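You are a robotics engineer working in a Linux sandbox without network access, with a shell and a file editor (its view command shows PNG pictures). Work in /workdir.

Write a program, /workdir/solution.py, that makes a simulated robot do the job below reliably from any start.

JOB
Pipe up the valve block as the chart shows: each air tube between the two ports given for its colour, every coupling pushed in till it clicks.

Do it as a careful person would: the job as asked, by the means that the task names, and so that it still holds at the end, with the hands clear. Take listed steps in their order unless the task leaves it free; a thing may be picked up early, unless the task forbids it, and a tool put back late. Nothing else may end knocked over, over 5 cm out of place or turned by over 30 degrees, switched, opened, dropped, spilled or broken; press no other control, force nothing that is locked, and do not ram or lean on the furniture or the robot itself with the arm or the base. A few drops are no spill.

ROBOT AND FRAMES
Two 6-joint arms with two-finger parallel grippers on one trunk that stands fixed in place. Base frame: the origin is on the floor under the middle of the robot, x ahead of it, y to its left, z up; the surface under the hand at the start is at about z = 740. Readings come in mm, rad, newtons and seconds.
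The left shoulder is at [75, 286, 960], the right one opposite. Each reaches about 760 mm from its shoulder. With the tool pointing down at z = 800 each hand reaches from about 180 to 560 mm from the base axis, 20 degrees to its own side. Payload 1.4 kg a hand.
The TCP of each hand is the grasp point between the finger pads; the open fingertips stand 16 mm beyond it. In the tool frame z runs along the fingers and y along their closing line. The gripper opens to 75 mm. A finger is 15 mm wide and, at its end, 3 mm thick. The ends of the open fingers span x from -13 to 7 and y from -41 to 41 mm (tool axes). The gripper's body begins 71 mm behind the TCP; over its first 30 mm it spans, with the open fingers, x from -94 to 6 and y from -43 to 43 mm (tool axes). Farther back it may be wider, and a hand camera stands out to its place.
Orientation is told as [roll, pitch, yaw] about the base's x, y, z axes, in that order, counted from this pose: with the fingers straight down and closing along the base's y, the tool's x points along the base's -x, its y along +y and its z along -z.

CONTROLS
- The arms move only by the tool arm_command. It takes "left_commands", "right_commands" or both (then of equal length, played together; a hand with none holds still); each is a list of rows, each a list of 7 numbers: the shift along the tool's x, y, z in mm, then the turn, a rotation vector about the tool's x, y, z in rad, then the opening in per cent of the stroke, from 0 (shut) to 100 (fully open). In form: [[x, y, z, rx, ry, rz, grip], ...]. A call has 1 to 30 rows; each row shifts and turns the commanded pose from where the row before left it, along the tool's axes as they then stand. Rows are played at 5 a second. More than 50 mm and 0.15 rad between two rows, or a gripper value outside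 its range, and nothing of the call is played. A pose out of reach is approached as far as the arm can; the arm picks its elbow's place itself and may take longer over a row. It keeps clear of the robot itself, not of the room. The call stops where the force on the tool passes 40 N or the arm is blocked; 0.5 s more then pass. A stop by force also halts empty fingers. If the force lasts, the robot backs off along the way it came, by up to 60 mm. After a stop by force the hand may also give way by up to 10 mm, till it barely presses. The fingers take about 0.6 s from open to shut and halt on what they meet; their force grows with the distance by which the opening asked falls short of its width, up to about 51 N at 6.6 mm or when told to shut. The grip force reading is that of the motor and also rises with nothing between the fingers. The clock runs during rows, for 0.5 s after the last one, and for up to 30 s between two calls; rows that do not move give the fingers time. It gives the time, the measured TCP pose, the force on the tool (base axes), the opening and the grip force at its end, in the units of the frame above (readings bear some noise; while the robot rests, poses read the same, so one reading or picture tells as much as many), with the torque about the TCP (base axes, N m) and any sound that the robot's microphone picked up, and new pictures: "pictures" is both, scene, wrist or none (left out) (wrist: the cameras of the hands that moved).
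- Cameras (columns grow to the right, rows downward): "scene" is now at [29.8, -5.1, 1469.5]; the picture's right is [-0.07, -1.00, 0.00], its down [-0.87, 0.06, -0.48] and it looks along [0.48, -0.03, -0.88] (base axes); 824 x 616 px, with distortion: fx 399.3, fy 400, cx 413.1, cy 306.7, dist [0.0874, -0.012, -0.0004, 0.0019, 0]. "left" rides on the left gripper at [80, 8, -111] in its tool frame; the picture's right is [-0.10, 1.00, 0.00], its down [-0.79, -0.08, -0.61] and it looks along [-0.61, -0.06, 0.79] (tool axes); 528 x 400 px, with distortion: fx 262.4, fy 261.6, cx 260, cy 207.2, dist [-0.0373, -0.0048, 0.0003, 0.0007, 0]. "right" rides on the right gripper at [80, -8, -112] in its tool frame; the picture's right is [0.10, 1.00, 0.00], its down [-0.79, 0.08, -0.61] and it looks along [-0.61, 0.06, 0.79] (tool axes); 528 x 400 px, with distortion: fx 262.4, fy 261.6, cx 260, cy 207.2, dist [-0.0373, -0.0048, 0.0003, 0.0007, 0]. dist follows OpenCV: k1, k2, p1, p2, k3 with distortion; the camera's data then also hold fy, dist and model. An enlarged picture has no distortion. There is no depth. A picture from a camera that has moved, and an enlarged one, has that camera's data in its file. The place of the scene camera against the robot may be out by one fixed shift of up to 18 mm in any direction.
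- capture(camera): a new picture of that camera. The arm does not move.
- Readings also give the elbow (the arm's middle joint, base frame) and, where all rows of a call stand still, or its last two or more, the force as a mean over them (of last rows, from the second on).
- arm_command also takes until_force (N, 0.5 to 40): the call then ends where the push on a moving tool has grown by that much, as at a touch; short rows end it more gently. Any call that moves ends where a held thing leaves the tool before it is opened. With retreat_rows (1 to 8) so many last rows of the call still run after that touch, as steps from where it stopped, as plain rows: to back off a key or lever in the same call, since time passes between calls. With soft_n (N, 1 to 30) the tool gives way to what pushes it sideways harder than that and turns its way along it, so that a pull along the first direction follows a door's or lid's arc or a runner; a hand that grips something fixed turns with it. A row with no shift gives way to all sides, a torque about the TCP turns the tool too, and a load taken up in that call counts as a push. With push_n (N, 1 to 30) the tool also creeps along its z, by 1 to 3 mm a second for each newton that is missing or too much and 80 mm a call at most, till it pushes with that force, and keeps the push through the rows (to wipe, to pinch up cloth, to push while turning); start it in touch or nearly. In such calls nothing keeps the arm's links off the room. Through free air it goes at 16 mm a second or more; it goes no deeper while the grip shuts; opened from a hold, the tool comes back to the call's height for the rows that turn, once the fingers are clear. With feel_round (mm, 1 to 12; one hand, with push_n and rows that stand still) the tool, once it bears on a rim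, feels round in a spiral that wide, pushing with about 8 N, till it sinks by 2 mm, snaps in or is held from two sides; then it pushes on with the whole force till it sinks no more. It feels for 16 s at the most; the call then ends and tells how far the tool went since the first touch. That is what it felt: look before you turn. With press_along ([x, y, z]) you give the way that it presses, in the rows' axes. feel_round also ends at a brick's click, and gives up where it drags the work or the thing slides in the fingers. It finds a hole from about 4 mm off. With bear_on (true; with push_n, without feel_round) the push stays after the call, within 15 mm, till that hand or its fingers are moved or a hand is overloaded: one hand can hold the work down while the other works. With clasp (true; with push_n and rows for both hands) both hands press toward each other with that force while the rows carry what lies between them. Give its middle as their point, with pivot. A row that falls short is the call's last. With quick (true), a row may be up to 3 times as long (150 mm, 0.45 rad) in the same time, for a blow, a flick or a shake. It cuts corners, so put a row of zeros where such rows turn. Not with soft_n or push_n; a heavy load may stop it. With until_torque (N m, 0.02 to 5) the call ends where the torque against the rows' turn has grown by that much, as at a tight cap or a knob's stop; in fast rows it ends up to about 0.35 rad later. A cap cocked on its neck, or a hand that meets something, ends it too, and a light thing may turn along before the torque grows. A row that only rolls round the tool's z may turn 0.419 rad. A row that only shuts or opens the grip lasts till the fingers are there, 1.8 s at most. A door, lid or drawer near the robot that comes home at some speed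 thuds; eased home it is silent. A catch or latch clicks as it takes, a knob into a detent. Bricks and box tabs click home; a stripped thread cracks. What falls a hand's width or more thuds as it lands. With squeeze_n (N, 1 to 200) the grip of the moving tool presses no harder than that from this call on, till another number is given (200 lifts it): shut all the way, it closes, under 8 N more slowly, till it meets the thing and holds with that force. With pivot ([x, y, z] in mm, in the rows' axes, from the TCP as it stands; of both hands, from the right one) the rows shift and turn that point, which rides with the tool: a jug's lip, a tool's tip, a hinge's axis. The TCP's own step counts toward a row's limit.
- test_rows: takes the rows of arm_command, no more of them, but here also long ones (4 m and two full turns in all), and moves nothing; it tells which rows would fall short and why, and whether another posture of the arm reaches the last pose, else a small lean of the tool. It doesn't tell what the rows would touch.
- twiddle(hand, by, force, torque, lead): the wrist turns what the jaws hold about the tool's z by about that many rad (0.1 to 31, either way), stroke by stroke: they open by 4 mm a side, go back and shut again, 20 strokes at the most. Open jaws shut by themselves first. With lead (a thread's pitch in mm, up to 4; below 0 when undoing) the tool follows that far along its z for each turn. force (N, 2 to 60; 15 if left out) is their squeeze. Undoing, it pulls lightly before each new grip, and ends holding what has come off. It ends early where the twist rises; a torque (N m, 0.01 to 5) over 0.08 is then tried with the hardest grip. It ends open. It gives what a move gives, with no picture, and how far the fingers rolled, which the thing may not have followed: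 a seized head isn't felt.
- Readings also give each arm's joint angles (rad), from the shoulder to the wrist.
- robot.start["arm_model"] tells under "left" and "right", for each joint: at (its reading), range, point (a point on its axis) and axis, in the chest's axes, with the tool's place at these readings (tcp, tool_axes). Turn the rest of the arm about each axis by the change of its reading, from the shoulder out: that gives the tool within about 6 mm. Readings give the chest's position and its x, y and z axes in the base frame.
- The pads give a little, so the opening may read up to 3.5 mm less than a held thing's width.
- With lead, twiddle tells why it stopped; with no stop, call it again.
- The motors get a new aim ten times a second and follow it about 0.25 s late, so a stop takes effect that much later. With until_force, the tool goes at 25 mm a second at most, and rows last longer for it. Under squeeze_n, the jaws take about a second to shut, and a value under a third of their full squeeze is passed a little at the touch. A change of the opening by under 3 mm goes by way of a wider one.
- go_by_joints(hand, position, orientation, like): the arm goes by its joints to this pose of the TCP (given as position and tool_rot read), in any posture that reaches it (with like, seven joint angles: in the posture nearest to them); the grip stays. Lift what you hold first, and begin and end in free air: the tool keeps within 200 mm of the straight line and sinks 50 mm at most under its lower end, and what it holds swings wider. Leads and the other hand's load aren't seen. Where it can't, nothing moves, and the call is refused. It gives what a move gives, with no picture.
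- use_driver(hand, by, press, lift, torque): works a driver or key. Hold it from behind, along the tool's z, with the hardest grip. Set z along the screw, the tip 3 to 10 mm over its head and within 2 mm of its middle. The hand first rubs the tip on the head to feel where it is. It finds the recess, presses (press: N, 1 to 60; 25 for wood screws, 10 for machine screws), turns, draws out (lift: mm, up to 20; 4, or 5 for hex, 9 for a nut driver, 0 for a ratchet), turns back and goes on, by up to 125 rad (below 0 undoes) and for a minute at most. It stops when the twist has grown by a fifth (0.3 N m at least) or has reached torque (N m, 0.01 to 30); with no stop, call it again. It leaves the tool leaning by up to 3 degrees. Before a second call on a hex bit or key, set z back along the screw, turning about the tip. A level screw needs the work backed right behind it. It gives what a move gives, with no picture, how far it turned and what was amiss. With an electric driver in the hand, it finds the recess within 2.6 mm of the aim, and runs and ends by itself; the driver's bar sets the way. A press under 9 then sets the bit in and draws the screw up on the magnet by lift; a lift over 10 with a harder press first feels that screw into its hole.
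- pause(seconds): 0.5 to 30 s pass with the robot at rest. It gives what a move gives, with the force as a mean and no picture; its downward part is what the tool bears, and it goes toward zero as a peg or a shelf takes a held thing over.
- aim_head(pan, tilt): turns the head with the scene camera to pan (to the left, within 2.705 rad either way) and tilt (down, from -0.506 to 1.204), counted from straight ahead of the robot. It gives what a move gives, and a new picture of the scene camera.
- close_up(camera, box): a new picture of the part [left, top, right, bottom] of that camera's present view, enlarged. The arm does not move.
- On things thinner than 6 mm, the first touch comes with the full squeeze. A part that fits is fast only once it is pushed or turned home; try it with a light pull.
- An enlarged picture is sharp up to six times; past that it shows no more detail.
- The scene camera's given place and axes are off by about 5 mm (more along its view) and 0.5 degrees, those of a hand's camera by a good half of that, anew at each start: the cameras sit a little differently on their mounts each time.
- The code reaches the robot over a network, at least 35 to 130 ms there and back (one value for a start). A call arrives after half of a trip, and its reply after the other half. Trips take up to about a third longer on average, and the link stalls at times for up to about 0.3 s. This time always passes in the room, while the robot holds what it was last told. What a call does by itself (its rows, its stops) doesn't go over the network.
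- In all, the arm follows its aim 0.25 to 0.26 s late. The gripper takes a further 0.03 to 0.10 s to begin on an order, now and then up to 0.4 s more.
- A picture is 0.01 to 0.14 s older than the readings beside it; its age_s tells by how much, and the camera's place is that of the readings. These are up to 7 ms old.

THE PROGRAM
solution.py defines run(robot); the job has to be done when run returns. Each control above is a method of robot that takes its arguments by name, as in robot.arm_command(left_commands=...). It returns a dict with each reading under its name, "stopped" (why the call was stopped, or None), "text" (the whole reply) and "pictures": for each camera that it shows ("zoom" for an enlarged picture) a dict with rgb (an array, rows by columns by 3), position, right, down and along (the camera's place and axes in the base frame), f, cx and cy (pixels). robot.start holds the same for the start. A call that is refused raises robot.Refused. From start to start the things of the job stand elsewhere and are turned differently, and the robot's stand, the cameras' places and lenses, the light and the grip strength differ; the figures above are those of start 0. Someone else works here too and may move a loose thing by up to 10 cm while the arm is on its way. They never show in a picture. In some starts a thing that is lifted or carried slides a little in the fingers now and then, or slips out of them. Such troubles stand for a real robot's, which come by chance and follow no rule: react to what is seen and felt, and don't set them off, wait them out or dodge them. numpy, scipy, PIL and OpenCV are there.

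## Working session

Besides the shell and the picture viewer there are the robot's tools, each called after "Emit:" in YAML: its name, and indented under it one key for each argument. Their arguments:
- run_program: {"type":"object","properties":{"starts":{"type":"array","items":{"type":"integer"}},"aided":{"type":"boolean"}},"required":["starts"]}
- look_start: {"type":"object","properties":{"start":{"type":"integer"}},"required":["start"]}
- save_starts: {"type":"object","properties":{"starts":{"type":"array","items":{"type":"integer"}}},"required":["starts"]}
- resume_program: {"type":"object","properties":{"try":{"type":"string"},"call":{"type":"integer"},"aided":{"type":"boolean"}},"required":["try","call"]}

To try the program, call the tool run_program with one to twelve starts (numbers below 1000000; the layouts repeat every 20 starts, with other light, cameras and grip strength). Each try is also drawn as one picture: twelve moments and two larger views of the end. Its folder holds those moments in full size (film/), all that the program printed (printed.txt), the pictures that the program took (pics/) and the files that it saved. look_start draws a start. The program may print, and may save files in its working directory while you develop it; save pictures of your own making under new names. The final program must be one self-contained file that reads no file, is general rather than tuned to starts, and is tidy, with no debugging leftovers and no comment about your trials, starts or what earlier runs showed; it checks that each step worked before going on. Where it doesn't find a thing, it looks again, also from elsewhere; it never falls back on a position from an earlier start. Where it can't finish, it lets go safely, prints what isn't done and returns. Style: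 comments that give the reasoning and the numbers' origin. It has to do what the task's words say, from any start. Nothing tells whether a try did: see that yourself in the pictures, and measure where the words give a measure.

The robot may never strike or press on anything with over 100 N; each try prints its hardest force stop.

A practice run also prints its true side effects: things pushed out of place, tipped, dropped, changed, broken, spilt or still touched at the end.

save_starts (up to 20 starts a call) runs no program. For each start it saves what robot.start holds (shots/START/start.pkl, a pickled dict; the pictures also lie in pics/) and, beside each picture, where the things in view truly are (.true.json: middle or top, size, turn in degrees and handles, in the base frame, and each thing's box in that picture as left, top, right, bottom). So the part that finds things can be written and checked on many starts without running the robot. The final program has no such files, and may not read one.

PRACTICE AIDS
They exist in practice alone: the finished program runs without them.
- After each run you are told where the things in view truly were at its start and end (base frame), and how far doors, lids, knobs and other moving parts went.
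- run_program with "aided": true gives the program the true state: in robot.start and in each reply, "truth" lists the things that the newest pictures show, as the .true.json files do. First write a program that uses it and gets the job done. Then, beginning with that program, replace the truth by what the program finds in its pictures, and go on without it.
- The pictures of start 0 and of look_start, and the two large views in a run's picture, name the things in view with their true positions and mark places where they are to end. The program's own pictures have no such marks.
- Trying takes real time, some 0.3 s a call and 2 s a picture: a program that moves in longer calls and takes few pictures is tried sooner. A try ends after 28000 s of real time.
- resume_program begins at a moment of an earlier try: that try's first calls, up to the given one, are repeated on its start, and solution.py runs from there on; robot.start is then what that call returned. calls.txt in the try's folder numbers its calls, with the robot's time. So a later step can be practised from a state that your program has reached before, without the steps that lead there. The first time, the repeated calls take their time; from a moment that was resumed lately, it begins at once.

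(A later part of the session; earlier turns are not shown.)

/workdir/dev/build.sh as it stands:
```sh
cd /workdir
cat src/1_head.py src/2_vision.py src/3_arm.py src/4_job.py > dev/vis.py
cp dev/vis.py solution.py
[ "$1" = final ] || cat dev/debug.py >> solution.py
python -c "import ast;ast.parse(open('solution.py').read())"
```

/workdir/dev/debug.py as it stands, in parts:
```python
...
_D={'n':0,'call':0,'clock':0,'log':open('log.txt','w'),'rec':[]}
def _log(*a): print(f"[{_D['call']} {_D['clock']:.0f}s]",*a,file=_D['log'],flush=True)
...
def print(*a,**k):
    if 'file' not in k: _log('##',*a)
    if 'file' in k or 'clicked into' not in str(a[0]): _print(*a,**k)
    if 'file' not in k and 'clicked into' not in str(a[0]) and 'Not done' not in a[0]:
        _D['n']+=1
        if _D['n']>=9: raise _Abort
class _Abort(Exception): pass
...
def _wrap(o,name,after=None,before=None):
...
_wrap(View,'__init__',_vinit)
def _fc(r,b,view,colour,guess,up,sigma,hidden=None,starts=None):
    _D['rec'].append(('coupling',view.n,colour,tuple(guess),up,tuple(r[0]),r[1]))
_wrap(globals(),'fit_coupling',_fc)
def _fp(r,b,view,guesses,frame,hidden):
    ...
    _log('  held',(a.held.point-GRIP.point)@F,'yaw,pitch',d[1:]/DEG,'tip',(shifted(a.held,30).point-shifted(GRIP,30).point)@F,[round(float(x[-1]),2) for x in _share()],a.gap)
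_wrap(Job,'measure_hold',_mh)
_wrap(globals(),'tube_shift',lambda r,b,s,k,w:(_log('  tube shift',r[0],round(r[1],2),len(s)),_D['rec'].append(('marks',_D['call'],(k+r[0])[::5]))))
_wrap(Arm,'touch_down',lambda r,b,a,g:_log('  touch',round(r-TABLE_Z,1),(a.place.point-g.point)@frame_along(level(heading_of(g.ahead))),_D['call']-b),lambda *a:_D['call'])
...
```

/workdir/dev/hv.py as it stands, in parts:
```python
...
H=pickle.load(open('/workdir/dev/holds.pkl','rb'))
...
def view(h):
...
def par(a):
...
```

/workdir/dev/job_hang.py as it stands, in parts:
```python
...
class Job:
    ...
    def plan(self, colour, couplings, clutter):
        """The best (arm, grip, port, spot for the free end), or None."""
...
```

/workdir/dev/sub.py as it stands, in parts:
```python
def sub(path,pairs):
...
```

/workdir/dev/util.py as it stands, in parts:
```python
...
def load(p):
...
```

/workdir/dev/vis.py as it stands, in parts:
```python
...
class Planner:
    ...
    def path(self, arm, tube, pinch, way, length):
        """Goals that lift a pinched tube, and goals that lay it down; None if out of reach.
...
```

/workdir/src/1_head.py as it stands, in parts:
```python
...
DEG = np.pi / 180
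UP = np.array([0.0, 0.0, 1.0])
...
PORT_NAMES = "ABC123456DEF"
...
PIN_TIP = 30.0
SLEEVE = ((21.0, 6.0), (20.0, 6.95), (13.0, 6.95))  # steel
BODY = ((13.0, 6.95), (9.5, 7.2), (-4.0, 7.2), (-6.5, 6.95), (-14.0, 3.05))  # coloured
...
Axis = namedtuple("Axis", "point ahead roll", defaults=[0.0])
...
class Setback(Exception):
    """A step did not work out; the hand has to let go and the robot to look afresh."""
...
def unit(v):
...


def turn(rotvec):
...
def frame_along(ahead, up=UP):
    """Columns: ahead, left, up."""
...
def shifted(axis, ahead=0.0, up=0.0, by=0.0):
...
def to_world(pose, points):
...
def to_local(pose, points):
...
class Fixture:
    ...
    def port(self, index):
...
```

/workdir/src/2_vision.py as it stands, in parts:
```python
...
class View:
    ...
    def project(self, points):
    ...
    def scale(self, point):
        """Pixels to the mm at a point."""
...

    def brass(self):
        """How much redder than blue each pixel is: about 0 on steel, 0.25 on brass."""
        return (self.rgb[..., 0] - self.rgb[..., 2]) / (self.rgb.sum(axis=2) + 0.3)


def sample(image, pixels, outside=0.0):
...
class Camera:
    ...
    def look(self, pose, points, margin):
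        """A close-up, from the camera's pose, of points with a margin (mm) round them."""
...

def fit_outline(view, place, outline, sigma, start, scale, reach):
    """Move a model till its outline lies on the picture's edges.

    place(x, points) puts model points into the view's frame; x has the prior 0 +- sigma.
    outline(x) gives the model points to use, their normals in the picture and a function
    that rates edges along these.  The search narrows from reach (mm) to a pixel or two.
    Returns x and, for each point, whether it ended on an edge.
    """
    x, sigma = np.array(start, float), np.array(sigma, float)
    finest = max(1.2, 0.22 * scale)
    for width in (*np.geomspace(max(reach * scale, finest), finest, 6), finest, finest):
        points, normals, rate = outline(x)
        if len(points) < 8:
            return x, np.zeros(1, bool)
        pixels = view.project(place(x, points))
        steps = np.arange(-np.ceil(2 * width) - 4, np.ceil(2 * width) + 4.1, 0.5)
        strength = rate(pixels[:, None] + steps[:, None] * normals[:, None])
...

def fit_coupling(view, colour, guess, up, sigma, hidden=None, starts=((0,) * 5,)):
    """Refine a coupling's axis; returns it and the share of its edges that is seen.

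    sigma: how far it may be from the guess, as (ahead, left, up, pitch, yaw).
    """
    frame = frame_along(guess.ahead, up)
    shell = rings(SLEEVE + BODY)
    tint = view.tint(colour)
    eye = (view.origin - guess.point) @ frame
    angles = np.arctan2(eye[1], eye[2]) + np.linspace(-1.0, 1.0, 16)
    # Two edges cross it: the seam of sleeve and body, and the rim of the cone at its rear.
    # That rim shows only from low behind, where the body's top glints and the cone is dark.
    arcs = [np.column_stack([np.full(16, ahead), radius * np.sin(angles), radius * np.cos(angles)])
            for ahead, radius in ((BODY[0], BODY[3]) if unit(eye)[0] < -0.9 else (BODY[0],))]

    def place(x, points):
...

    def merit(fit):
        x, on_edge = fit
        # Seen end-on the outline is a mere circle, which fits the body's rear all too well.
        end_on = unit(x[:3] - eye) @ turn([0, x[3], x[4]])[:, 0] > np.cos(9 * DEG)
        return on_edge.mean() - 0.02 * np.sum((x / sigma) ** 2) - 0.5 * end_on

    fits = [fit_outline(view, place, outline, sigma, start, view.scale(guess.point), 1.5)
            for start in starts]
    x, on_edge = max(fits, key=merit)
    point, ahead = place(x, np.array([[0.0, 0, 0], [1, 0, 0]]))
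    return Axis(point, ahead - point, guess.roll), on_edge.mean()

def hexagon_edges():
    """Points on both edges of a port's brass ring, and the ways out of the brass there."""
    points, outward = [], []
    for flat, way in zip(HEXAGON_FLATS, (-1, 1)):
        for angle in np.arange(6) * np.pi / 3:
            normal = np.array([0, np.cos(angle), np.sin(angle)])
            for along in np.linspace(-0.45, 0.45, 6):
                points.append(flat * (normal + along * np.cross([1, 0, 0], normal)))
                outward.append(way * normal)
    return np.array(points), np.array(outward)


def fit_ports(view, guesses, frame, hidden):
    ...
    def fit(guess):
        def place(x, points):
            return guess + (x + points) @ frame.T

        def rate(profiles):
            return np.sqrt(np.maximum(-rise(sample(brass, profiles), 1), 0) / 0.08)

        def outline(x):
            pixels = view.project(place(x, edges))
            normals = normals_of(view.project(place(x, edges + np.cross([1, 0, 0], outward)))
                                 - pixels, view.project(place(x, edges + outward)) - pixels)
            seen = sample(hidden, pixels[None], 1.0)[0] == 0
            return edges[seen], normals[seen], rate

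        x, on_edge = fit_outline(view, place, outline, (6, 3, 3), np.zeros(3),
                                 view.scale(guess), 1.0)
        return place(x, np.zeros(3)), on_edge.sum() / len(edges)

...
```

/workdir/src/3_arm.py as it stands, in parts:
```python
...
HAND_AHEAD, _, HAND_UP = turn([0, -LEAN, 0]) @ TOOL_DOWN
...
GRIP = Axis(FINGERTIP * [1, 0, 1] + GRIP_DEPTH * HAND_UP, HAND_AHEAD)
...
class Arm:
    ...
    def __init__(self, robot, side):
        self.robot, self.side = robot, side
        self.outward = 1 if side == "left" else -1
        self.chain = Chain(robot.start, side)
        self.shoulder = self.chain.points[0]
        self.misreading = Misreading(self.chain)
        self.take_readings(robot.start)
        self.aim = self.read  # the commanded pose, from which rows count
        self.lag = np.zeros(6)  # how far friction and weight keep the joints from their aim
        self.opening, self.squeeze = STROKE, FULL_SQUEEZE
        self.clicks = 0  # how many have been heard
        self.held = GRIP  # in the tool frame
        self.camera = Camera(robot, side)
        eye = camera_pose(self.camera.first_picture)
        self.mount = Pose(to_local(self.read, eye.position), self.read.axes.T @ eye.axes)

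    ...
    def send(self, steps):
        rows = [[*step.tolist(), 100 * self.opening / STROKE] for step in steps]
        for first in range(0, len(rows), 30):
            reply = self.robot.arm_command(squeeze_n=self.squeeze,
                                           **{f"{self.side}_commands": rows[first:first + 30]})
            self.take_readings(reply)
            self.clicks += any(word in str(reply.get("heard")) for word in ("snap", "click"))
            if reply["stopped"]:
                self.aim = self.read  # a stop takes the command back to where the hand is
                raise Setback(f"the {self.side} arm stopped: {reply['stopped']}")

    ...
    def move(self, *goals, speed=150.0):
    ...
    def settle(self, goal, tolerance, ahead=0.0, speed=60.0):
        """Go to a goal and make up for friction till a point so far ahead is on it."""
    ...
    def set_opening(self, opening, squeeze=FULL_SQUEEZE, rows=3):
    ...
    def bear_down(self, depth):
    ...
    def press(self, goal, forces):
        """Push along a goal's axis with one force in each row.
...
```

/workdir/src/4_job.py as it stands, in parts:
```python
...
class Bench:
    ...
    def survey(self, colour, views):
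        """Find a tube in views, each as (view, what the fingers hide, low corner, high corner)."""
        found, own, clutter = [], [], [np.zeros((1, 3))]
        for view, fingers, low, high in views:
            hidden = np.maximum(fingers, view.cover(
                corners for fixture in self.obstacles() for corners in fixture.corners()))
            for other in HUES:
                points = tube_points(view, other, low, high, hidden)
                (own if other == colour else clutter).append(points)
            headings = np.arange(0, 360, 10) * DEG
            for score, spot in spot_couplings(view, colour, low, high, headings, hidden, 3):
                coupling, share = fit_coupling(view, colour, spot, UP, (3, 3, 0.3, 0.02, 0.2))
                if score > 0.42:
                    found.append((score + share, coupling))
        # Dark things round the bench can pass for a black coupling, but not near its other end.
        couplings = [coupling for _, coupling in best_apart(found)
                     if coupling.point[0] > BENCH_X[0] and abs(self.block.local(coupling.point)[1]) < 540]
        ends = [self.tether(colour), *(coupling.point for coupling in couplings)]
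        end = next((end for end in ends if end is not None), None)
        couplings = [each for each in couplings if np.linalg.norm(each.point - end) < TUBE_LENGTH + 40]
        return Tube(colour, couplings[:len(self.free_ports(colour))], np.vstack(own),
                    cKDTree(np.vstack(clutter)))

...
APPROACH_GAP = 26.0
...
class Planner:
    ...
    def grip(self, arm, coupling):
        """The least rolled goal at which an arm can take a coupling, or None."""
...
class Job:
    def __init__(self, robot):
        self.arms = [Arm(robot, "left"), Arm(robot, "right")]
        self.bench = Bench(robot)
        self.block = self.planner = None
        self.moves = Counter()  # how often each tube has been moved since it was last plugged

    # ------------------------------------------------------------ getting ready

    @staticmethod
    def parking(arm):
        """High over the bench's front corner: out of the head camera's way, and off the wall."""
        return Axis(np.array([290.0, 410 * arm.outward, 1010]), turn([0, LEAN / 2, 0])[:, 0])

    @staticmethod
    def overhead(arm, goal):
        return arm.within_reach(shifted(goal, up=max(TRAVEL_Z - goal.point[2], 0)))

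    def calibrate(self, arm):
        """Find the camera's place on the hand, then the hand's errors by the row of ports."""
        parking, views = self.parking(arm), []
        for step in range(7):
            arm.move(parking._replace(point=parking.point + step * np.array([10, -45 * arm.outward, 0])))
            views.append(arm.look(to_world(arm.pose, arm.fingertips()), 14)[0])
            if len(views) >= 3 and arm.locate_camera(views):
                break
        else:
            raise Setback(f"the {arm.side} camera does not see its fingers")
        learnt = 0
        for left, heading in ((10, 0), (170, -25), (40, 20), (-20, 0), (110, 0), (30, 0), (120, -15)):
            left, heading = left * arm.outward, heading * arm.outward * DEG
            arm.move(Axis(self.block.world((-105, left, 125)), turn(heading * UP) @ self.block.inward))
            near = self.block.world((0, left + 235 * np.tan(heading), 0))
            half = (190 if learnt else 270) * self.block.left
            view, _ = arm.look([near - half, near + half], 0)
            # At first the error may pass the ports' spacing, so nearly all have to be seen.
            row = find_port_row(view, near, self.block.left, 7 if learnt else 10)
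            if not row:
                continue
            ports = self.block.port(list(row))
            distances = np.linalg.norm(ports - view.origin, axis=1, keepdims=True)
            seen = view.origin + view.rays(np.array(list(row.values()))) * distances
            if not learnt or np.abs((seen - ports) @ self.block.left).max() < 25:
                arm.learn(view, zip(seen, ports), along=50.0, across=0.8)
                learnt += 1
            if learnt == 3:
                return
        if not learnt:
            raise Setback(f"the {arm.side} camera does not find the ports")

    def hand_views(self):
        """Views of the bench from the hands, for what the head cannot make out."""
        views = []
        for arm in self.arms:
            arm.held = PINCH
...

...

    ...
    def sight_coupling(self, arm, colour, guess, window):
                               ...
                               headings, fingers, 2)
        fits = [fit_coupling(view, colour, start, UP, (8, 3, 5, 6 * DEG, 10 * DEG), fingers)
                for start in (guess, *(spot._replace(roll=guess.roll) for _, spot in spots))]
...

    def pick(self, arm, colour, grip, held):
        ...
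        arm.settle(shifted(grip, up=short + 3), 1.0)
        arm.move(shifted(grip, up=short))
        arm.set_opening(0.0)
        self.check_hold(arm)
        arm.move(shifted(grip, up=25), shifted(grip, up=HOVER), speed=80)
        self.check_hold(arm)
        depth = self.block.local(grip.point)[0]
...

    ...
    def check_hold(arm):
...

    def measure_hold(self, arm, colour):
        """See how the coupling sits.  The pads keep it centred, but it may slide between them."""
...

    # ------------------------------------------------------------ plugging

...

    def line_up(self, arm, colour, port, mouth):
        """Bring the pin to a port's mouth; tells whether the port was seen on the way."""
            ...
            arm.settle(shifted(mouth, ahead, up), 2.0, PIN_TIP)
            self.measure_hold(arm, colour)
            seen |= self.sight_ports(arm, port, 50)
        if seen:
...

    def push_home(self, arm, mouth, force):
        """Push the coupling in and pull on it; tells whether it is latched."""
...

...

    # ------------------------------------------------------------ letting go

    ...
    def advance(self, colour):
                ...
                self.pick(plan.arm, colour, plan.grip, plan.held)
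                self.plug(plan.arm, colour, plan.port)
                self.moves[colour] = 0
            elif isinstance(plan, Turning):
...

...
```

```bash
cd /workdir; python - <<'E'
import sys;sys.path.insert(0,'dev')
from hv import *
import re
R=pickle.load(open('/tmp/hn.pkl','rb'))
for run in sorted({h['run'] for h in H}):
    if run<'031':continue
    L=open(f'runs/{run}/log.txt').read().split('\n');print(run)
    for k,l in enumerate(L):
        if ' held ' in l and 'opening 0.0' in L[k-1]:
            n=int(l[1:].split()[0]);i=[i for i,h in enumerate(H) if h['run']==run and h['n']==n][0]
            z=[float(re.search(r'\] +\w+[^\[]*\[([^\]]*)\]',x)[1].split()[2]) for x in (L[k-5],L[k-3],L[k-1])]
            print(f"  {n}:{H[i]['colour'][:3]} up{par(R[i][0])[1]:.1f} s1-s2 {z[0]-z[1]:.1f} g-s2 {z[2]-z[1]:.1f}",end=' |')
    print()
E
```

```text
031_start0
  75:gre up1.0 s1-s2 0.5 g-s2 -0.2 |  115:gre up-1.3 s1-s2 0.0 g-s2 0.5 |  180:yel up-0.2 s1-s2 1.1 g-s2 0.3 |  215:yel up-1.3 s1-s2 2.1 g-s2 -0.1 |  280:blu up0.4 s1-s2 1.6 g-s2 -0.7 |  315:blu up-0.2 s1-s2 1.2 g-s2 -0.4 |  381:ora up0.2 s1-s2 2.6 g-s2 -0.8 |  416:ora up-1.2 s1-s2 1.2 g-s2 0.3 |  479:bla up0.4 s1-s2 -2.5 g-s2 0.4 |  516:bla up-2.1 s1-s2 -1.0 g-s2 1.3 |  582:red up0.4 s1-s2 -1.2 g-s2 -0.6 |  617:red up-0.4 s1-s2 0.8 g-s2 -0.1 |
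031_start2
  77:gre up0.5 s1-s2 0.5 g-s2 -1.0 |  113:gre up-1.2 s1-s2 -0.2 g-s2 1.3 |  177:yel up-1.7 s1-s2 3.1 g-s2 0.2 |  227:yel up-2.1 s1-s2 0.6 g-s2 1.9 |  293:blu up0.4 s1-s2 1.0 g-s2 -0.3 |  329:blu up0.4 s1-s2 1.1 g-s2 0.0 |  398:ora up0.4 s1-s2 2.1 g-s2 -0.5 |  437:ora up-3.4 s1-s2 0.8 g-s2 2.3 |  550:bla up0.2 s1-s2 -2.3 g-s2 0.1 |  589:bla up0.6 s1-s2 -0.1 g-s2 -0.2 |  653:red up0.7 s1-s2 -0.5 g-s2 -0.2 |  690:red up0.0 s1-s2 0.6 g-s2 -0.7 |
031_start3
  75:gre up-0.3 s1-s2 0.3 g-s2 0.1 |  110:gre up0.2 s1-s2 1.4 g-s2 -0.8 |  181:yel up-1.4 s1-s2 -0.5 g-s2 -0.3 |  215:yel up-4.6 s1-s2 -0.8 g-s2 0.3 |  299:blu up-0.6 s1-s2 1.0 g-s2 -0.1 |  338:blu up-3.2 s1-s2 1.0 g-s2 1.8 |  435:ora up-4.6 s1-s2 0.2 g-s2 -0.4 |  498:ora up-3.9 s1-s2 0.7 g-s2 2.6 |  535:ora up-0.1 s1-s2 1.6 g-s2 -0.6 |  608:bla up0.8 s1-s2 -1.4 g-s2 -0.5 |  643:bla up0.2 s1-s2 0.4 g-s2 -0.6 |  710:red up-1.2 s1-s2 -1.5 g-s2 0.5 |  748:red up-0.8 s1-s2 0.9 g-s2 0.5 |
031_start5
  77:gre up0.8 s1-s2 -0.5 g-s2 -0.5 |  115:gre up-3.5 s1-s2 0.7 g-s2 2.4 |  182:yel up0.7 s1-s2 2.9 g-s2 -1.3 |  215:yel up-0.9 s1-s2 1.1 g-s2 1.0 |  277:blu up-2.4 s1-s2 1.0 g-s2 -0.6 |  312:blu up0.2 s1-s2 1.7 g-s2 -0.4 |  380:ora up-2.9 s1-s2 0.6 g-s2 2.2 |  415:ora up0.4 s1-s2 1.7 g-s2 -1.2 |  484:bla up-2.8 s1-s2 -1.4 g-s2 2.8 |  522:bla up-3.0 s1-s2 0.2 g-s2 2.8 |  538:bla up-2.6 s1-s2 0.0 g-s2 1.4 |  604:red up0.0 s1-s2 -2.2 g-s2 0.1 |  638:red up0.1 s1-s2 1.1 g-s2 -0.3 |
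031_start7
  78:gre up-2.8 s1-s2 0.6 g-s2 3.3 |  114:gre up0.1 s1-s2 0.1 g-s2 -0.8 |  179:yel up-0.1 s1-s2 0.6 g-s2 -0.5 |  214:yel up0.0 s1-s2 2.1 g-s2 -1.0 |  282:blu up-2.4 s1-s2 1.5 g-s2 1.9 |  320:blu up-0.6 s1-s2 1.2 g-s2 -0.1 |  388:ora up1.2 s1-s2 0.7 g-s2 -0.5 |  426:ora up-1.0 s1-s2 2.1 g-s2 -0.1 |  494:bla up-1.3 s1-s2 -2.2 g-s2 1.2 |  530:bla up0.5 s1-s2 -1.2 g-s2 -0.7 |  595:red up-0.2 s1-s2 0.7 g-s2 0.3 |  630:red up-4.1 s1-s2 -2.6 g-s2 1.0 |
031_start9
  75:gre up-0.2 s1-s2 1.0 g-s2 -0.3 |  110:gre up-1.5 s1-s2 2.7 g-s2 0.8 |  176:yel up-0.0 s1-s2 0.8 g-s2 -0.1 |  213:yel up-3.4 s1-s2 0.8 g-s2 1.8 |  277:blu up0.4 s1-s2 0.7 g-s2 -0.9 |  313:blu up-0.8 s1-s2 1.0 g-s2 0.2 |  378:ora up0.0 s1-s2 0.8 g-s2 -1.4 |  412:ora up-1.2 s1-s2 1.5 g-s2 0.5 |  479:bla up0.3 s1-s2 0.5 g-s2 -0.4 |  517:bla up0.2 s1-s2 1.6 g-s2 0.1 |  581:red up0.4 s1-s2 -1.0 g-s2 -0.7 |  622:red up-2.9 s1-s2 0.1 g-s2 1.6 |
```

```bash
cd /workdir; cat dev/sub.py; cp -r src /tmp/src_031; python - <<'E'
import sys;sys.path.insert(0,'dev')
from sub import sub
sub('src/2_vision.py',[
("def fit_outline(view, place, outline, sigma, start, scale, reach):","def fit_outline(view, place, outline, sigma, scale, reach):"),
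("x, sigma = np.array(start, float), np.array(sigma, float)","x, sigma = np.zeros(len(sigma)), np.array(sigma, float)"),
("def fit_coupling(view, colour, guess, up, sigma, hidden=None, starts=((0,) * 5,)):\n    \"\"\"Refine a coupling's axis;","def fit_coupling(view, colour, guess, sigma, hidden=None):\n    \"\"\"Refine a lying coupling's axis;"),
("frame = frame_along(guess.ahead, up)\n    shell","frame = frame_along(guess.ahead)\n    shell"),
("""    def merit(fit):
        x, on_edge = fit
        # Seen end-on the outline is a mere circle, which fits the body's rear all too well.
        end_on = unit(x[:3] - eye) @ turn([0, x[3], x[4]])[:, 0] > np.cos(9 * DEG)
        return on_edge.mean() - 0.02 * np.sum((x / sigma) ** 2) - 0.5 * end_on

    fits = [fit_outline(view, place, outline, sigma, start, view.scale(guess.point), 1.5)
            for start in starts]
    x, on_edge = max(fits, key=merit)
""","""    x, on_edge = fit_outline(view, place, outline, sigma, view.scale(guess.point), 1.5)
"""),
("""(6, 3, 3), np.zeros(3),
                                 view.scale(guess), 1.0)""","(6, 3, 3), view.scale(guess), 1.0)"),
("""def hexagon_edges():""",'''def fit_held_coupling(view, usual, up):
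    """Find how a coupling sits in the fingers; returns its axis and a score of up to 1.

    From behind it is a stack of like arcs, and a fit that starts from a guess may settle on
    the wrong ones.  So every way in which it can sit between the pads is tried.
    """
    top = np.linspace(-0.9, 0.9, 14)
    underside = np.pi + top + 0.4 * np.sign(top)  # either side of the tube, which hangs down
    # Arcs as (ahead, weight, angles).  Edges: the cone's end and rim, the start of the ribs,
    # the seam and the sleeve's front.  The weights under 0 are for the plain parts between.
    arcs = ((-14, 0.6, 1.6 * top), (-10, -0.4, top), (-6.5, 1, top), (-6.5, 1.2, underside),
            (-3.7, 0.5, top), (0, -0.5, top), (4, -0.5, top), (13, 1, top), (16.4, -0.6, top),
            (20, 1, top))
    ahead, weights, angles = np.hstack([np.broadcast_arrays(*arc) for arc in arcs])
    radii = np.interp(ahead, *np.transpose(SLEEVE + BODY)[:, ::-1])
    aside, above = radii * np.sin(angles), radii * np.cos(angles)
    frame, edges = frame_along(usual.ahead, up), view.edge_directions()

    def pixels(*coordinates):
        return view.project(usual.point + np.stack(coordinates, axis=-1) @ frame.T)

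    along = unit(pixels(ahead, aside + 0.01 * above, above - 0.01 * aside)
                 - pixels(ahead, aside, above))
    across = (along @ [1j, -1]) ** 2 * weights / weights.clip(0).sum()

    def search(middle, steps, counts):
        grid = np.meshgrid(*(np.arange(-count, count + 1) for count in counts))
        seats = middle + np.stack(grid, axis=-1).reshape(-1, 5) * steps
        scores = []
        for batch in np.array_split(seats, 10):
            forth, left, high, pitch, yaw = batch.T[..., None]
            seen = sample(edges, pixels(forth + ahead * np.cos(pitch) - above * np.sin(pitch),
                                        left + aside + ahead * yaw,
                                        high + ahead * np.sin(pitch) + above * np.cos(pitch)))
            scores.extend(seen[..., 0] @ across.real + seen[..., 1] @ across.imag)
        oddness = ((seats / (2.5, 0.4, 2.5, 8 * DEG, DEG)) ** 2).sum(axis=1)
        best = np.argmax(scores - 0.0075 * oddness)
        return seats[best], scores[best]

    # A seat is (ahead, left, up, pitch, yaw).  A coarse step moves no edge by over 3 pixels.
    seat, _ = search((0, 0, 0, 6 * DEG, 0), (2.5, 0.4, 0.2, 0.8 * DEG, 0), (2, 1, 28, 25, 0))
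    seat, score = search(seat, (0.7, 0.15, 0.12, 0.3 * DEG, 0.5 * DEG), (3, 3, 6, 3, 2))
    return Axis(usual.point + frame @ seat[:3], frame @ turn([0, -seat[3], seat[4]])[:, 0]), score


def hexagon_edges():'''),
("""    def brass(self):""",'''    def edge_directions(self):
        """For each pixel, the square of the direction across its edge, as (real, imaginary).

        Squared, it is the same whichever side is the lighter.  Its size is near 1 for any
        edge that stands out of the grain, as steel on steel must count like black on white.
        """
        image = np.log(cv2.GaussianBlur(self.rgb, (0, 0), 1.0) + 0.15)
        down, right = np.gradient(cv2.GaussianBlur(image, (3, 3), 0.5), axis=(0, 1))
        squares = (right + 1j * down) ** 2
        edges = squares.mean(axis=2) / (np.abs(squares).mean(axis=2) + 0.012 ** 2)
        return np.dstack([edges.real, edges.imag]).astype(np.float32)

    def brass(self):'''),
])
sub('src/2_vision.py',[("""        image = np.log(cv2.GaussianBlur(self.rgb, (0, 0), 1.0) + 0.15)
        down, right = np.gradient(cv2.GaussianBlur(image, (3, 3), 0.5), axis=(0, 1))
""","""        image = np.log(cv2.GaussianBlur(self.rgb, (0, 0), 1.1) + 0.15)
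        down, right = np.gradient(image, axis=(0, 1))
""")])
sub('src/4_job.py',[
("spot, UP, (3, 3","spot, (3, 3"),("start, UP, (8, 3","start, (8, 3"),
("""        arm.move(shifted(grip, up=short))
""","""        arm.move(shifted(grip, up=short))
        for _ in range(3):  # on so short a way friction may hold the arm back altogether
            if arm.place.point[2] > grip.point[2] + short + 0.8:
                arm.bear_down(2)
"""),
(("    def measure_hold(","    # ------------------------------------------------------------ plugging"),'''    def measure_hold(self, arm):
        """See how the coupling sits.  The pads keep it centred, but it may slide between them."""
        self.check_hold(arm)
        pose = arm.pose
        usual = Axis(to_world(pose, GRIP.point), pose.axes @ GRIP.ahead)
        seen, score = fit_held_coupling(arm.look(usual.point, 18)[0], usual, pose.axes @ HAND_UP)
        held = Axis(to_local(pose, seen.point), seen.ahead @ pose.axes)
        # A true fit scores about 0.7, a false one 0.3.  With the nose far up, the hand would
        # have to stand so upright that the fingers meet the block's top edge.
        if score < 0.44 or held.ahead @ HAND_UP > np.sin(10 * DEG):
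            raise Setback("the coupling sits badly in the fingers")
        arm.held = held

'''),
("def line_up(self, arm, colour, port, mouth)","def line_up(self, arm, port, mouth)"),
("            self.measure_hold(arm, colour)\n            seen |=","            self.measure_hold(arm)\n            seen |="),
(("    def push_home(","    # ------------------------------------------------------------ letting go"),'''    @staticmethod
    def push_home(arm, mouth, force):
        """Push the coupling in; tells whether it has clicked and then stood a light pull."""
        home = shifted(mouth, PIN_TIP - SLEEVE[0][0])
        try:
            arm.press(shifted(mouth, 4), (1, 2, 4, 6))
            # The latch takes about 20 N.  A push that lingers there counts as a blocked arm.
            arm.press(home, [*np.arange(force, 7, -4)[::-1], *np.arange(force, 0, -5), 0])
            if arm.clicked:
                seated = arm.place.point
                arm.press(home, (-2, -4, -6, -6))
                # Held fast, the hand gives 3 to 6 mm; free, it comes back by 15 or more.
                arm.clicked = (seated - arm.place.point) @ mouth.ahead < 9
            if arm.clicked:
                arm.press(home, (-3, 0))
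        except Setback as setback:  # a stop must not make the hand tear out a latched coupling
            print(f"pushing: {setback}")
        return arm.clicked

    def draw_back(self, arm, mouth):
        """Draw back from a port after a push without a click; tells whether the pin came out.

        A pin that went in askew jams in the seal.  Let go, it rights itself in the port.
        """
        arm.move(shifted(mouth, -25), speed=40)
        depth = (arm.place.point - mouth.point) @ mouth.ahead
        if depth < -8:
            return True
        arm.move(shifted(mouth, depth), speed=40)
        arm.set_opening(APPROACH_GAP)
        arm.held = GRIP
        arm.settle(shifted(mouth, depth), 1.5)
        arm.set_opening(0.0)
        self.measure_hold(arm)
        return False

    def plug(self, arm, port):
        self.measure_hold(arm)
        mouth = self.planner.mouth(arm, port)
        if not mouth:
            raise Setback(f"port {PORT_NAMES[port]} is out of reach")
        arm.clicked, free = False, True
        for force in (22, 25, 28):
            if free and not self.line_up(arm, port, mouth):
                continue
            if self.push_home(arm, mouth, force):
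                self.bench.plugged.add(port)
                return
            free = self.draw_back(arm, mouth)
        raise Setback(f"the coupling did not click into port {PORT_NAMES[port]}")

'''),
("""                self.plug(plan.arm, colour, plan.port)
""","""                self.plug(plan.arm, plan.port)
                print(f"{colour}: clicked into port {PORT_NAMES[plan.port]}")
"""),
])
sub('src/3_arm.py',[("self.clicks = 0  # how many have been heard","self.clicked = False  # set whenever a click is heard"),
("self.clicks += any(","self.clicked |= any(")])
sub('dev/debug.py',[("""def _fc(r,b,view,colour,guess,up,sigma,hidden=None,starts=None):
    _D['rec'].append(('coupling',view.n,colour,tuple(guess),up,tuple(r[0]),r[1]))
""","""def _fc(r,b,view,colour,guess,sigma,hidden=None):
    _D['colour']=colour;_D['rec'].append(('coupling',view.n,colour,tuple(guess),UP,tuple(r[0]),r[1]))
def _fh(r,b,view,usual,up):
    _fc(r,b,view,_D['colour'],usual,0);F=frame_along(usual.ahead,up)
    _log('  held',(r[0].point-usual.point)@F,'yaw,pitch',(r[0].ahead@F)[1:]/DEG,'tip',(shifted(r[0],30).point-shifted(usual,30).point)@F,round(float(r[1]),2))
_wrap(globals(),'fit_held_coupling',_fh)
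_wrap(Job,'draw_back',lambda r,b,*a:_log('  draw_back',r))
"""),("_wrap(Job,'measure_hold',_mh)\n",""),("_D['n']>=9","_D['n']>=14")])
E
sh dev/build.sh; grep -n "set_opening" src/4_job.py | head -20; python - <<'E'
import sys;sys.path.insert(0,'/workdir/dev')
from hv import *
import time
R=pickle.load(open('/tmp/hn.pkl','rb'))
for i in (12,63,94,136,221,247,258,344,346,355,390,400,450,480):
    t=time.process_time();a,s=S.fit_held_coupling(view(H[i]),S.GRIP,S.HAND_UP);print(i,par(a),round(s,2),par(R[i][0]),round(R[i][1]/5.3,2),round(time.process_time()-t,1))
E
```

```text
def sub(path,pairs):
    s=open(path).read()
    for a,b in pairs:
        if isinstance(a,tuple):
            i=s.index(a[0]);j=s.index(a[1],i) if a[1] else len(s);s=s[:i]+b+s[j:]
        else:
            assert a in s,a;s=s.replace(a,b)
    open(path,'w').write(s)
435:        arm.set_opening(8.0, rows=1)
439:        arm.set_opening(0.0, squeeze=7, rows=7)
440:        arm.set_opening(0.0, squeeze=12)
450:        arm.set_opening(APPROACH_GAP)
481:        arm.set_opening(0.0)
574:        arm.set_opening(APPROACH_GAP)
577:        arm.set_opening(0.0)
614:                    arm.set_opening(APPROACH_GAP)
12 [ 4.3  -5.16  3.5  -3.33] 0.6 [ 4.   -5.12  3.5  -3.29] 0.52 1.8
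63 [-3.9  -3.04 23.    8.68] 0.48 [-2.8  -3.32 23.1   8.45] 0.41 1.7
94 [ 3.9  -6.08  4.1  -3.94] 0.51 [ 3.6  -6.    3.7  -4.06] 0.46 1.8
136 [ 1.4   0.96 10.6   6.48] 0.33 [ 0.8   1.12 10.5   6.59] 0.28 1.7
221 [ 4.3   2.96 -0.9   2.49] 0.34 [ 4.7   2.76 -1.7   1.87] 0.29 1.7
247 [1.1  0.76 0.1  0.81] 0.81 [2.2  0.48 0.4  0.69] 0.72 1.6
258 [ 0.7  -0.92 -1.2  -1.55] 0.64 [ 0.1  -0.84 -1.5  -1.63] 0.57 2.0
344 [ 2.1  -3.92 -4.9  -6.48] 0.64 [ 4.7  -4.64 -4.4  -6.94] 0.66 1.6
346 [ 2.1  -3.56 -5.8  -6.59] 0.54 [ 3.6  -4.28 -4.4  -6.58] 0.52 1.6
355 [ 3.2  -4.64 22.3   6.74] 0.8 [ 2.9  -4.56 22.1   6.73] 0.73 1.6
390 [-0.4  -2.   12.2   4.34] 0.8 [ 0.8  -2.36 12.4   4.08] 0.76 1.7
400 [-1.1   0.44 -0.1   0.39] 0.79 [-1.    0.4  -0.1   0.35] 0.73 1.7
450 [ 2.9  -4.    3.   -2.43] 0.77 [ 4.7  -4.52  3.6  -2.64] 0.74 2.1
480 [ 0.4  -0.   -1.   -0.52] 0.68 [ 1.1  -0.2  -0.9  -0.67] 0.6 2.4
```

```bash
cd /workdir; python - <<'E'
import sys;sys.path.insert(0,'dev')
from sub import sub
sub('src/2_vision.py',[("return np.dstack([edges.real, edges.imag]).astype(np.float32)","return cv2.GaussianBlur(np.dstack([edges.real, edges.imag]).astype(np.float32), (0, 0), 1)")])
E
sh dev/build.sh; python - <<'E'
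import sys;sys.path.insert(0,'/workdir/dev')
from hv import *
for i in (12,63,94,136,221,247,344,346):
    a,s=S.fit_held_coupling(view(H[i]),S.GRIP,S.HAND_UP);print(i,par(a),round(s,2))
E
python -m pyflakes dev/vis.py 2>&1 | head
```

```text
12 [ 4.3  -5.16  3.5  -3.33] 0.53
63 [-3.2  -3.28 23.    8.44] 0.41
94 [ 3.9  -6.08  3.9  -4.04] 0.46
136 [ 0.7   1.16 10.3   6.52] 0.28
221 [ 5.    2.72 -1.4   1.99] 0.29
247 [1.1  0.76 0.1  0.81] 0.72
344 [ 5.7  -4.92 -4.1  -7.06] 0.67
346 [ 2.1  -3.8  -4.6  -6.21] 0.48
python3.13: No module named pyflakes
```

Emit:
run_program:
  starts: [4,6,8,11,12,13,14,15]

```text
start 4: the program ran to its end; ended at 786 s after 645 calls; force stops 0; side effects: none; picture: runs/032_start4/film.png
truly, at the start (base frame, mm): blue air tube middle [541.0, 354.0, 743.0]; blue coupling middle [486.0, 282.0, 747.0], turned 151.0 degrees; black air tube middle [610.0, 405.0, 743.0]; black coupling middle [564.0, 323.0, 747.0], turned 167.0 degrees; black coupling middle [613.0, 312.0, 747.0], turned 167.0 degrees; yellow air tube middle [509.0, -338.0, 743.0]; yellow coupling middle [469.0, -253.0, 747.0], turned 10.0 degrees; yellow coupling middle [518.0, -244.0, 747.0], turned 10.0 degrees; green air tube middle [435.0, 409.0, 743.0]; green coupling middle [370.0, 341.0, 747.0], turned 152.0 degrees; green coupling middle [414.0, 318.0, 747.0], turned 152.0 degrees; red air tube middle [434.0, -246.0, 743.0]; red coupling middle [424.0, -155.0, 747.0], turned -6.0 degrees; red coupling middle [474.0, -159.0, 747.0], turned -6.0 degrees; orange air tube middle [582.0, -359.0, 743.0]; orange coupling middle [595.0, -266.0, 747.0], turned -24.0 degrees
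truly, at the end (base frame, mm): blue air tube middle [436.0, 129.0, 774.0]; blue coupling middle [523.0, 99.0, 782.0], turned -90.0 degrees; blue coupling middle [523.0, 186.0, 782.0], turned -91.0 degrees; black air tube middle [443.0, 141.0, 766.0]; black coupling middle [523.0, 61.0, 782.0], turned -90.0 degrees; black coupling middle [523.0, 224.0, 782.0], turned -90.0 degrees; yellow air tube middle [442.0, -54.0, 770.0]; yellow coupling middle [523.0, 23.0, 782.0], turned -89.0 degrees; yellow coupling middle [523.0, -132.0, 782.0], turned -90.0 degrees; green air tube middle [443.0, 62.0, 769.0]; green coupling middle [523.0, -15.0, 782.0], turned -91.0 degrees; green coupling middle [523.0, 140.0, 782.0], turned -90.0 degrees; red air tube middle [443.0, -132.0, 766.0]; red coupling middle [523.0, -53.0, 782.0], turned -90.0 degrees; red coupling middle [522.0, -216.0, 782.0], turned -89.0 degrees; orange air tube middle [434.0, -135.0, 767.0]
plugged 12 cpu 79

start 6: the program ran to its end; ended at 771 s after 645 calls; force stops 0; side effects: none; picture: runs/032_start6/film.png
truly, at the start (base frame, mm): blue air tube middle [461.0, 304.0, 743.0]; blue coupling middle [435.0, 213.0, 747.0], turned 180.0 degrees; blue coupling middle [485.0, 213.0, 747.0], turned 179.0 degrees; black air tube middle [530.0, 375.0, 743.0]; black coupling middle [547.0, 282.0, 747.0], turned -154.0 degrees; black coupling middle [592.0, 305.0, 747.0], turned -154.0 degrees; yellow air tube middle [408.0, -334.0, 743.0]; yellow coupling middle [411.0, -244.0, 747.0], turned -19.0 degrees; yellow coupling middle [459.0, -260.0, 747.0], turned -19.0 degrees; green air tube middle [359.0, 232.0, 743.0]; green coupling middle [301.0, 158.0, 747.0], turned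 157.0 degrees; green coupling middle [347.0, 139.0, 747.0], turned 157.0 degrees; red air tube middle [359.0, -449.0, 743.0]; red coupling middle [317.0, -365.0, 747.0], turned 12.0 degrees; red coupling middle [365.0, -355.0, 747.0], turned 12.0 degrees; orange air tube middle [479.0, -465.0, 743.0]
truly, at the end (base frame, mm): blue air tube middle [385.0, 92.0, 766.0]; blue coupling middle [473.0, 49.0, 782.0], turned -90.0 degrees; blue coupling middle [473.0, 136.0, 782.0], turned -90.0 degrees; black air tube middle [393.0, 98.0, 781.0]; black coupling middle [473.0, 174.0, 782.0], turned 90.0 degrees; black coupling middle [473.0, 11.0, 782.0], turned -90.0 degrees; yellow air tube middle [393.0, -100.0, 767.0]; yellow coupling middle [473.0, -27.0, 782.0], turned -90.0 degrees; yellow coupling middle [473.0, -182.0, 782.0], turned -90.0 degrees; green air tube middle [392.0, 11.0, 767.0]; green coupling middle [473.0, -65.0, 782.0], turned -90.0 degrees; green coupling middle [473.0, 90.0, 782.0], turned -90.0 degrees; red air tube middle [393.0, -185.0, 766.0]; red coupling middle [473.0, -103.0, 782.0], turned -89.0 degrees; red coupling middle [472.0, -266.0, 782.0], turned -89.0 degrees; orange air tube middle [385.0, -184.0, 766.0]
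plugged 12 cpu 71

start 8: the program ran to its end; ended at 1003 s after 829 calls; force stops 0; side effects: none; picture: runs/032_start8/film.png
truly, at the start (base frame, mm): blue air tube middle [334.0, 233.0, 743.0]; blue coupling middle [311.0, 141.0, 747.0], turned -179.0 degrees; blue coupling middle [361.0, 143.0, 747.0], turned -179.0 degrees; black air tube middle [430.0, 218.0, 743.0]; black coupling middle [415.0, 125.0, 747.0], turned -174.0 degrees; black coupling middle [464.0, 131.0, 747.0], turned -174.0 degrees; yellow air tube middle [421.0, -326.0, 743.0]; yellow coupling middle [381.0, -241.0, 747.0], turned 9.0 degrees; yellow coupling middle [431.0, -233.0, 747.0], turned 9.0 degrees; green air tube middle [331.0, 309.0, 744.0]; green coupling middle [297.0, 221.0, 747.0], turned 175.0 degrees; green coupling middle [347.0, 217.0, 747.0], turned 175.0 degrees; red air tube middle [278.0, -447.0, 743.0]; red coupling middle [282.0, -353.0, 747.0], turned -17.0 degrees; red coupling middle [330.0, -368.0, 747.0], turned -17.0 degrees; orange air tube middle [637.0, -375.0, 743.0]
truly, at the end (base frame, mm): blue air tube middle [386.0, 94.0, 763.0]; blue coupling middle [473.0, 49.0, 782.0], turned -90.0 degrees; blue coupling middle [473.0, 136.0, 782.0], turned -90.0 degrees; black air tube middle [392.0, 92.0, 770.0]; black coupling middle [473.0, 11.0, 782.0], turned -90.0 degrees; black coupling middle [473.0, 174.0, 782.0], turned -90.0 degrees; yellow air tube middle [391.0, -104.0, 768.0]; yellow coupling middle [473.0, -27.0, 782.0], turned -90.0 degrees; yellow coupling middle [473.0, -182.0, 782.0], turned -90.0 degrees; green air tube middle [392.0, 18.0, 768.0]; green coupling middle [473.0, -65.0, 782.0], turned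 -92.0 degrees; green coupling middle [473.0, 90.0, 782.0], turned -90.0 degrees; red air tube middle [394.0, -185.0, 766.0]; red coupling middle [473.0, -103.0, 782.0], turned -89.0 degrees; red coupling middle [472.0, -266.0, 781.0], turned -89.0 degrees; orange air tube middle [389.0, -180.0, 761.0]
blue: the coupling sits badly in the fingers
orange: the tube is not in the fingers
orange: the tube is not in the fingers
orange: the tube is not in the fingers
orange: the tube is not in the fingers
plugged 12 cpu 87

start 11: the program ran to its end; ended at 784 s after 654 calls; force stops 0; side effects: none; picture: runs/032_start11/film.png
truly, at the start (base frame, mm): blue air tube middle [436.0, 263.0, 743.0]; blue coupling middle [400.0, 172.0, 747.0], turned -173.0 degrees; blue coupling middle [449.0, 177.0, 747.0], turned -173.0 degrees; black air tube middle [649.0, 407.0, 743.0]; yellow air tube middle [404.0, -294.0, 743.0]; yellow coupling middle [378.0, -203.0, 747.0], turned -30.0 degrees; yellow coupling middle [421.0, -228.0, 747.0], turned -30.0 degrees; green air tube middle [405.0, 335.0, 743.0]; green coupling middle [352.0, 258.0, 747.0], turned 162.0 degrees; green coupling middle [400.0, 242.0, 747.0], turned 162.0 degrees; red air tube middle [401.0, -414.0, 743.0]; red coupling middle [347.0, -338.0, 747.0], turned 20.0 degrees; red coupling middle [394.0, -320.0, 747.0], turned 20.0 degrees; orange air tube middle [530.0, -357.0, 743.0]; orange coupling middle [492.0, -270.0, 747.0], turned 8.0 degrees; orange coupling middle [542.0, -263.0, 747.0], turned 8.0 degrees
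truly, at the end (base frame, mm): blue air tube middle [438.0, 158.0, 763.0]; blue coupling middle [523.0, 99.0, 782.0], turned -90.0 degrees; blue coupling middle [523.0, 186.0, 782.0], turned -91.0 degrees; black air tube middle [442.0, 142.0, 768.0]; black coupling middle [523.0, 61.0, 782.0], turned -90.0 degrees; black coupling middle [523.0, 224.0, 782.0], turned -91.0 degrees; yellow air tube middle [446.0, -69.0, 765.0]; yellow coupling middle [523.0, 23.0, 782.0], turned -90.0 degrees; yellow coupling middle [523.0, -132.0, 782.0], turned -90.0 degrees; green air tube middle [442.0, 62.0, 763.0]; green coupling middle [523.0, -15.0, 782.0], turned -91.0 degrees; green coupling middle [523.0, 140.0, 782.0], turned -90.0 degrees; red air tube middle [443.0, -135.0, 764.0]; red coupling middle [523.0, -53.0, 782.0], turned -90.0 degrees; red coupling middle [523.0, -216.0, 782.0], turned -89.0 degrees; orange air tube middle [435.0, -134.0, 765.0]
plugged 12 cpu 79

start 12: the program ran to its end; ended at 762 s after 630 calls; force stops 0; side effects: none; picture: runs/032_start12/film.png
truly, at the start (base frame, mm): blue air tube middle [428.0, 261.0, 743.0]; blue coupling middle [385.0, 176.0, 747.0], turned 170.0 degrees; blue coupling middle [434.0, 167.0, 747.0], turned 166.0 degrees; black air tube middle [497.0, 321.0, 743.0]; black coupling middle [468.0, 231.0, 747.0], turned 178.0 degrees; black coupling middle [522.0, 230.0, 747.0], turned -179.0 degrees; yellow air tube middle [433.0, -399.0, 743.0]; yellow coupling middle [435.0, -305.0, 747.0], turned -17.0 degrees; yellow coupling middle [483.0, -320.0, 747.0], turned -17.0 degrees; green air tube middle [400.0, 364.0, 743.0]; green coupling middle [337.0, 294.0, 747.0], turned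 154.0 degrees; green coupling middle [382.0, 272.0, 747.0], turned 154.0 degrees; red air tube middle [373.0, -480.0, 743.0]; red coupling middle [345.0, -390.0, 747.0], turned 2.0 degrees; red coupling middle [395.0, -388.0, 747.0], turned 1.0 degrees; orange air tube middle [546.0, -466.0, 743.0]
truly, at the end (base frame, mm): blue air tube middle [386.0, 93.0, 762.0]; blue coupling middle [473.0, 49.0, 781.0], turned -90.0 degrees; blue coupling middle [473.0, 136.0, 782.0], turned -91.0 degrees; black air tube middle [392.0, 92.0, 767.0]; black coupling middle [473.0, 11.0, 781.0], turned -90.0 degrees; black coupling middle [473.0, 174.0, 782.0], turned -90.0 degrees; yellow air tube middle [391.0, -104.0, 766.0]; yellow coupling middle [473.0, -27.0, 782.0], turned -90.0 degrees; yellow coupling middle [473.0, -182.0, 782.0], turned -90.0 degrees; green air tube middle [392.0, 12.0, 764.0]; green coupling middle [473.0, -65.0, 782.0], turned -90.0 degrees; green coupling middle [473.0, 90.0, 781.0], turned -91.0 degrees; red air tube middle [393.0, -184.0, 766.0]; red coupling middle [473.0, -103.0, 782.0], turned -90.0 degrees; red coupling middle [473.0, -266.0, 782.0], turned -90.0 degrees; orange air tube middle [385.0, -184.0, 766.0]
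plugged 12 cpu 68

start 13: the program ran to its end; ended at 840 s after 691 calls; force stops 0; side effects: none; picture: runs/032_start13/film.png
truly, at the start (base frame, mm): blue air tube middle [481.0, 314.0, 743.0]; blue coupling middle [427.0, 237.0, 747.0], turned 160.0 degrees; blue coupling middle [474.0, 220.0, 747.0], turned 160.0 degrees; black air tube middle [623.0, 342.0, 743.0]; black coupling middle [601.0, 251.0, 747.0], turned -178.0 degrees; black coupling middle [651.0, 253.0, 747.0], turned -178.0 degrees; yellow air tube middle [439.0, -478.0, 743.0]; yellow coupling middle [439.0, -383.0, 747.0], turned -15.0 degrees; yellow coupling middle [487.0, -397.0, 747.0], turned -15.0 degrees; green air tube middle [365.0, 374.0, 743.0]; green coupling middle [312.0, 296.0, 747.0], turned 161.0 degrees; green coupling middle [359.0, 280.0, 747.0], turned 161.0 degrees; red air tube middle [329.0, -354.0, 743.0]; red coupling middle [356.0, -264.0, 747.0], turned -32.0 degrees; red coupling middle [398.0, -290.0, 747.0], turned -32.0 degrees; orange air tube middle [459.0, -304.0, 743.0]
truly, at the end (base frame, mm): blue air tube middle [391.0, 112.0, 774.0]; blue coupling middle [473.0, 49.0, 782.0], turned -90.0 degrees; blue coupling middle [471.0, 136.0, 782.0], turned -91.0 degrees; black air tube middle [403.0, 93.0, 774.0]; black coupling middle [473.0, 174.0, 782.0], turned -89.0 degrees; black coupling middle [473.0, 11.0, 782.0], turned -91.0 degrees; yellow air tube middle [391.0, -103.0, 767.0]; yellow coupling middle [473.0, -27.0, 782.0], turned -90.0 degrees; yellow coupling middle [473.0, -182.0, 782.0], turned -90.0 degrees; green air tube middle [392.0, 11.0, 767.0]; green coupling middle [473.0, -65.0, 782.0],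 turned -90.0 degrees; green coupling middle [473.0, 89.0, 782.0], turned -89.0 degrees; red air tube middle [393.0, -183.0, 767.0]; red coupling middle [473.0, -103.0, 782.0], turned -90.0 degrees; red coupling middle [473.0, -266.0, 782.0], turned -90.0 degrees; orange air tube middle [384.0, -184.0, 767.0]
black: the coupling is not in the fingers
black: the coupling is not in the fingers
plugged 12 cpu 84

start 14: the program ran to its end; ended at 814 s after 647 calls; force stops 0; side effects: none; picture: runs/032_start14/film.png
truly, at the start (base frame, mm): blue air tube middle [384.0, 370.0, 743.0]; blue coupling middle [367.0, 278.0, 747.0], turned -175.0 degrees; blue coupling middle [417.0, 282.0, 747.0], turned -175.0 degrees; black air tube middle [595.0, 442.0, 743.0]; black coupling middle [556.0, 356.0, 747.0], turned 171.0 degrees; black coupling middle [605.0, 349.0, 747.0], turned 171.0 degrees; yellow air tube middle [370.0, -225.0, 743.0]; yellow coupling middle [357.0, -132.0, 747.0], turned -8.0 degrees; yellow coupling middle [407.0, -138.0, 747.0], turned -8.0 degrees; green air tube middle [463.0, 426.0, 743.0]; green coupling middle [453.0, 333.0, 747.0], turned -170.0 degrees; green coupling middle [502.0, 341.0, 747.0], turned -170.0 degrees; red air tube middle [436.0, -325.0, 743.0]; red coupling middle [404.0, -237.0, 747.0], turned 5.0 degrees; red coupling middle [454.0, -232.0, 747.0], turned 5.0 degrees; orange air tube middle [552.0, -343.0, 743.0]
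truly, at the end (base frame, mm): blue air tube middle [385.0, 192.0, 764.0]; blue coupling middle [473.0, 149.0, 782.0], turned -90.0 degrees; blue coupling middle [473.0, 236.0, 782.0], turned -90.0 degrees; black air tube middle [394.0, 191.0, 764.0]; black coupling middle [473.0, 111.0, 782.0], turned -90.0 degrees; black coupling middle [473.0, 274.0, 781.0], turned -91.0 degrees; yellow air tube middle [391.0, -3.0, 766.0]; yellow coupling middle [473.0, 73.0, 782.0], turned -90.0 degrees; yellow coupling middle [473.0, -82.0, 782.0], turned -90.0 degrees; green air tube middle [392.0, 111.0, 763.0]; green coupling middle [473.0, 35.0, 782.0], turned -90.0 degrees; green coupling middle [473.0, 190.0, 781.0], turned -91.0 degrees; red air tube middle [393.0, -84.0, 766.0]; red coupling middle [473.0, -3.0, 782.0], turned -90.0 degrees; red coupling middle [473.0, -166.0, 782.0], turned -90.0 degrees; orange air tube middle [385.0, -84.0, 766.0]
plugged 12 cpu 76

start 15: the program ran to its end; ended at 791 s after 616 calls; force stops 0; side effects: none; picture: runs/032_start15/film.png
truly, at the start (base frame, mm): blue air tube middle [409.0, 404.0, 744.0]; blue coupling middle [439.0, 314.0, 747.0], turned -146.0 degrees; blue coupling middle [480.0, 342.0, 747.0], turned -148.0 degrees; black air tube middle [551.0, 442.0, 743.0]; black coupling middle [525.0, 351.0, 747.0], turned -180.0 degrees; black coupling middle [575.0, 351.0, 747.0], turned 180.0 degrees; yellow air tube middle [368.0, -220.0, 745.0]; yellow coupling middle [403.0, -133.0, 747.0], turned -38.0 degrees; yellow coupling middle [443.0, -164.0, 747.0], turned -40.0 degrees; green air tube middle [370.0, 424.0, 744.0]; green coupling middle [324.0, 342.0, 747.0], turned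 167.0 degrees; green coupling middle [373.0, 330.0, 747.0], turned 167.0 degrees; red air tube middle [348.0, -259.0, 743.0]; red coupling middle [293.0, -183.0, 747.0], turned 20.0 degrees; red coupling middle [339.0, -165.0, 747.0], turned 19.0 degrees; orange air tube middle [522.0, -363.0, 743.0]
truly, at the end (base frame, mm): blue air tube middle [385.0, 193.0, 765.0]; blue coupling middle [473.0, 149.0, 782.0], turned -90.0 degrees; blue coupling middle [473.0, 236.0, 782.0], turned -90.0 degrees; black air tube middle [393.0, 192.0, 765.0]; black coupling middle [473.0, 111.0, 782.0], turned -90.0 degrees; black coupling middle [473.0, 274.0, 782.0], turned -90.0 degrees; yellow air tube middle [392.0, -2.0, 763.0]; yellow coupling middle [473.0, 73.0, 782.0], turned -90.0 degrees; yellow coupling middle [473.0, -82.0, 782.0], turned -90.0 degrees; green air tube middle [393.0, 112.0, 762.0]; green coupling middle [473.0, 35.0, 782.0], turned -90.0 degrees; green coupling middle [473.0, 190.0, 782.0], turned -90.0 degrees; red air tube middle [416.0, -72.0, 777.0]; red coupling middle [473.0, -3.0, 782.0], turned 91.0 degrees; red coupling middle [473.0, -166.0, 782.0], turned 90.0 degrees; orange air tube middle [386.0, -90.0, 765.0]
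plugged 12 cpu 76
```

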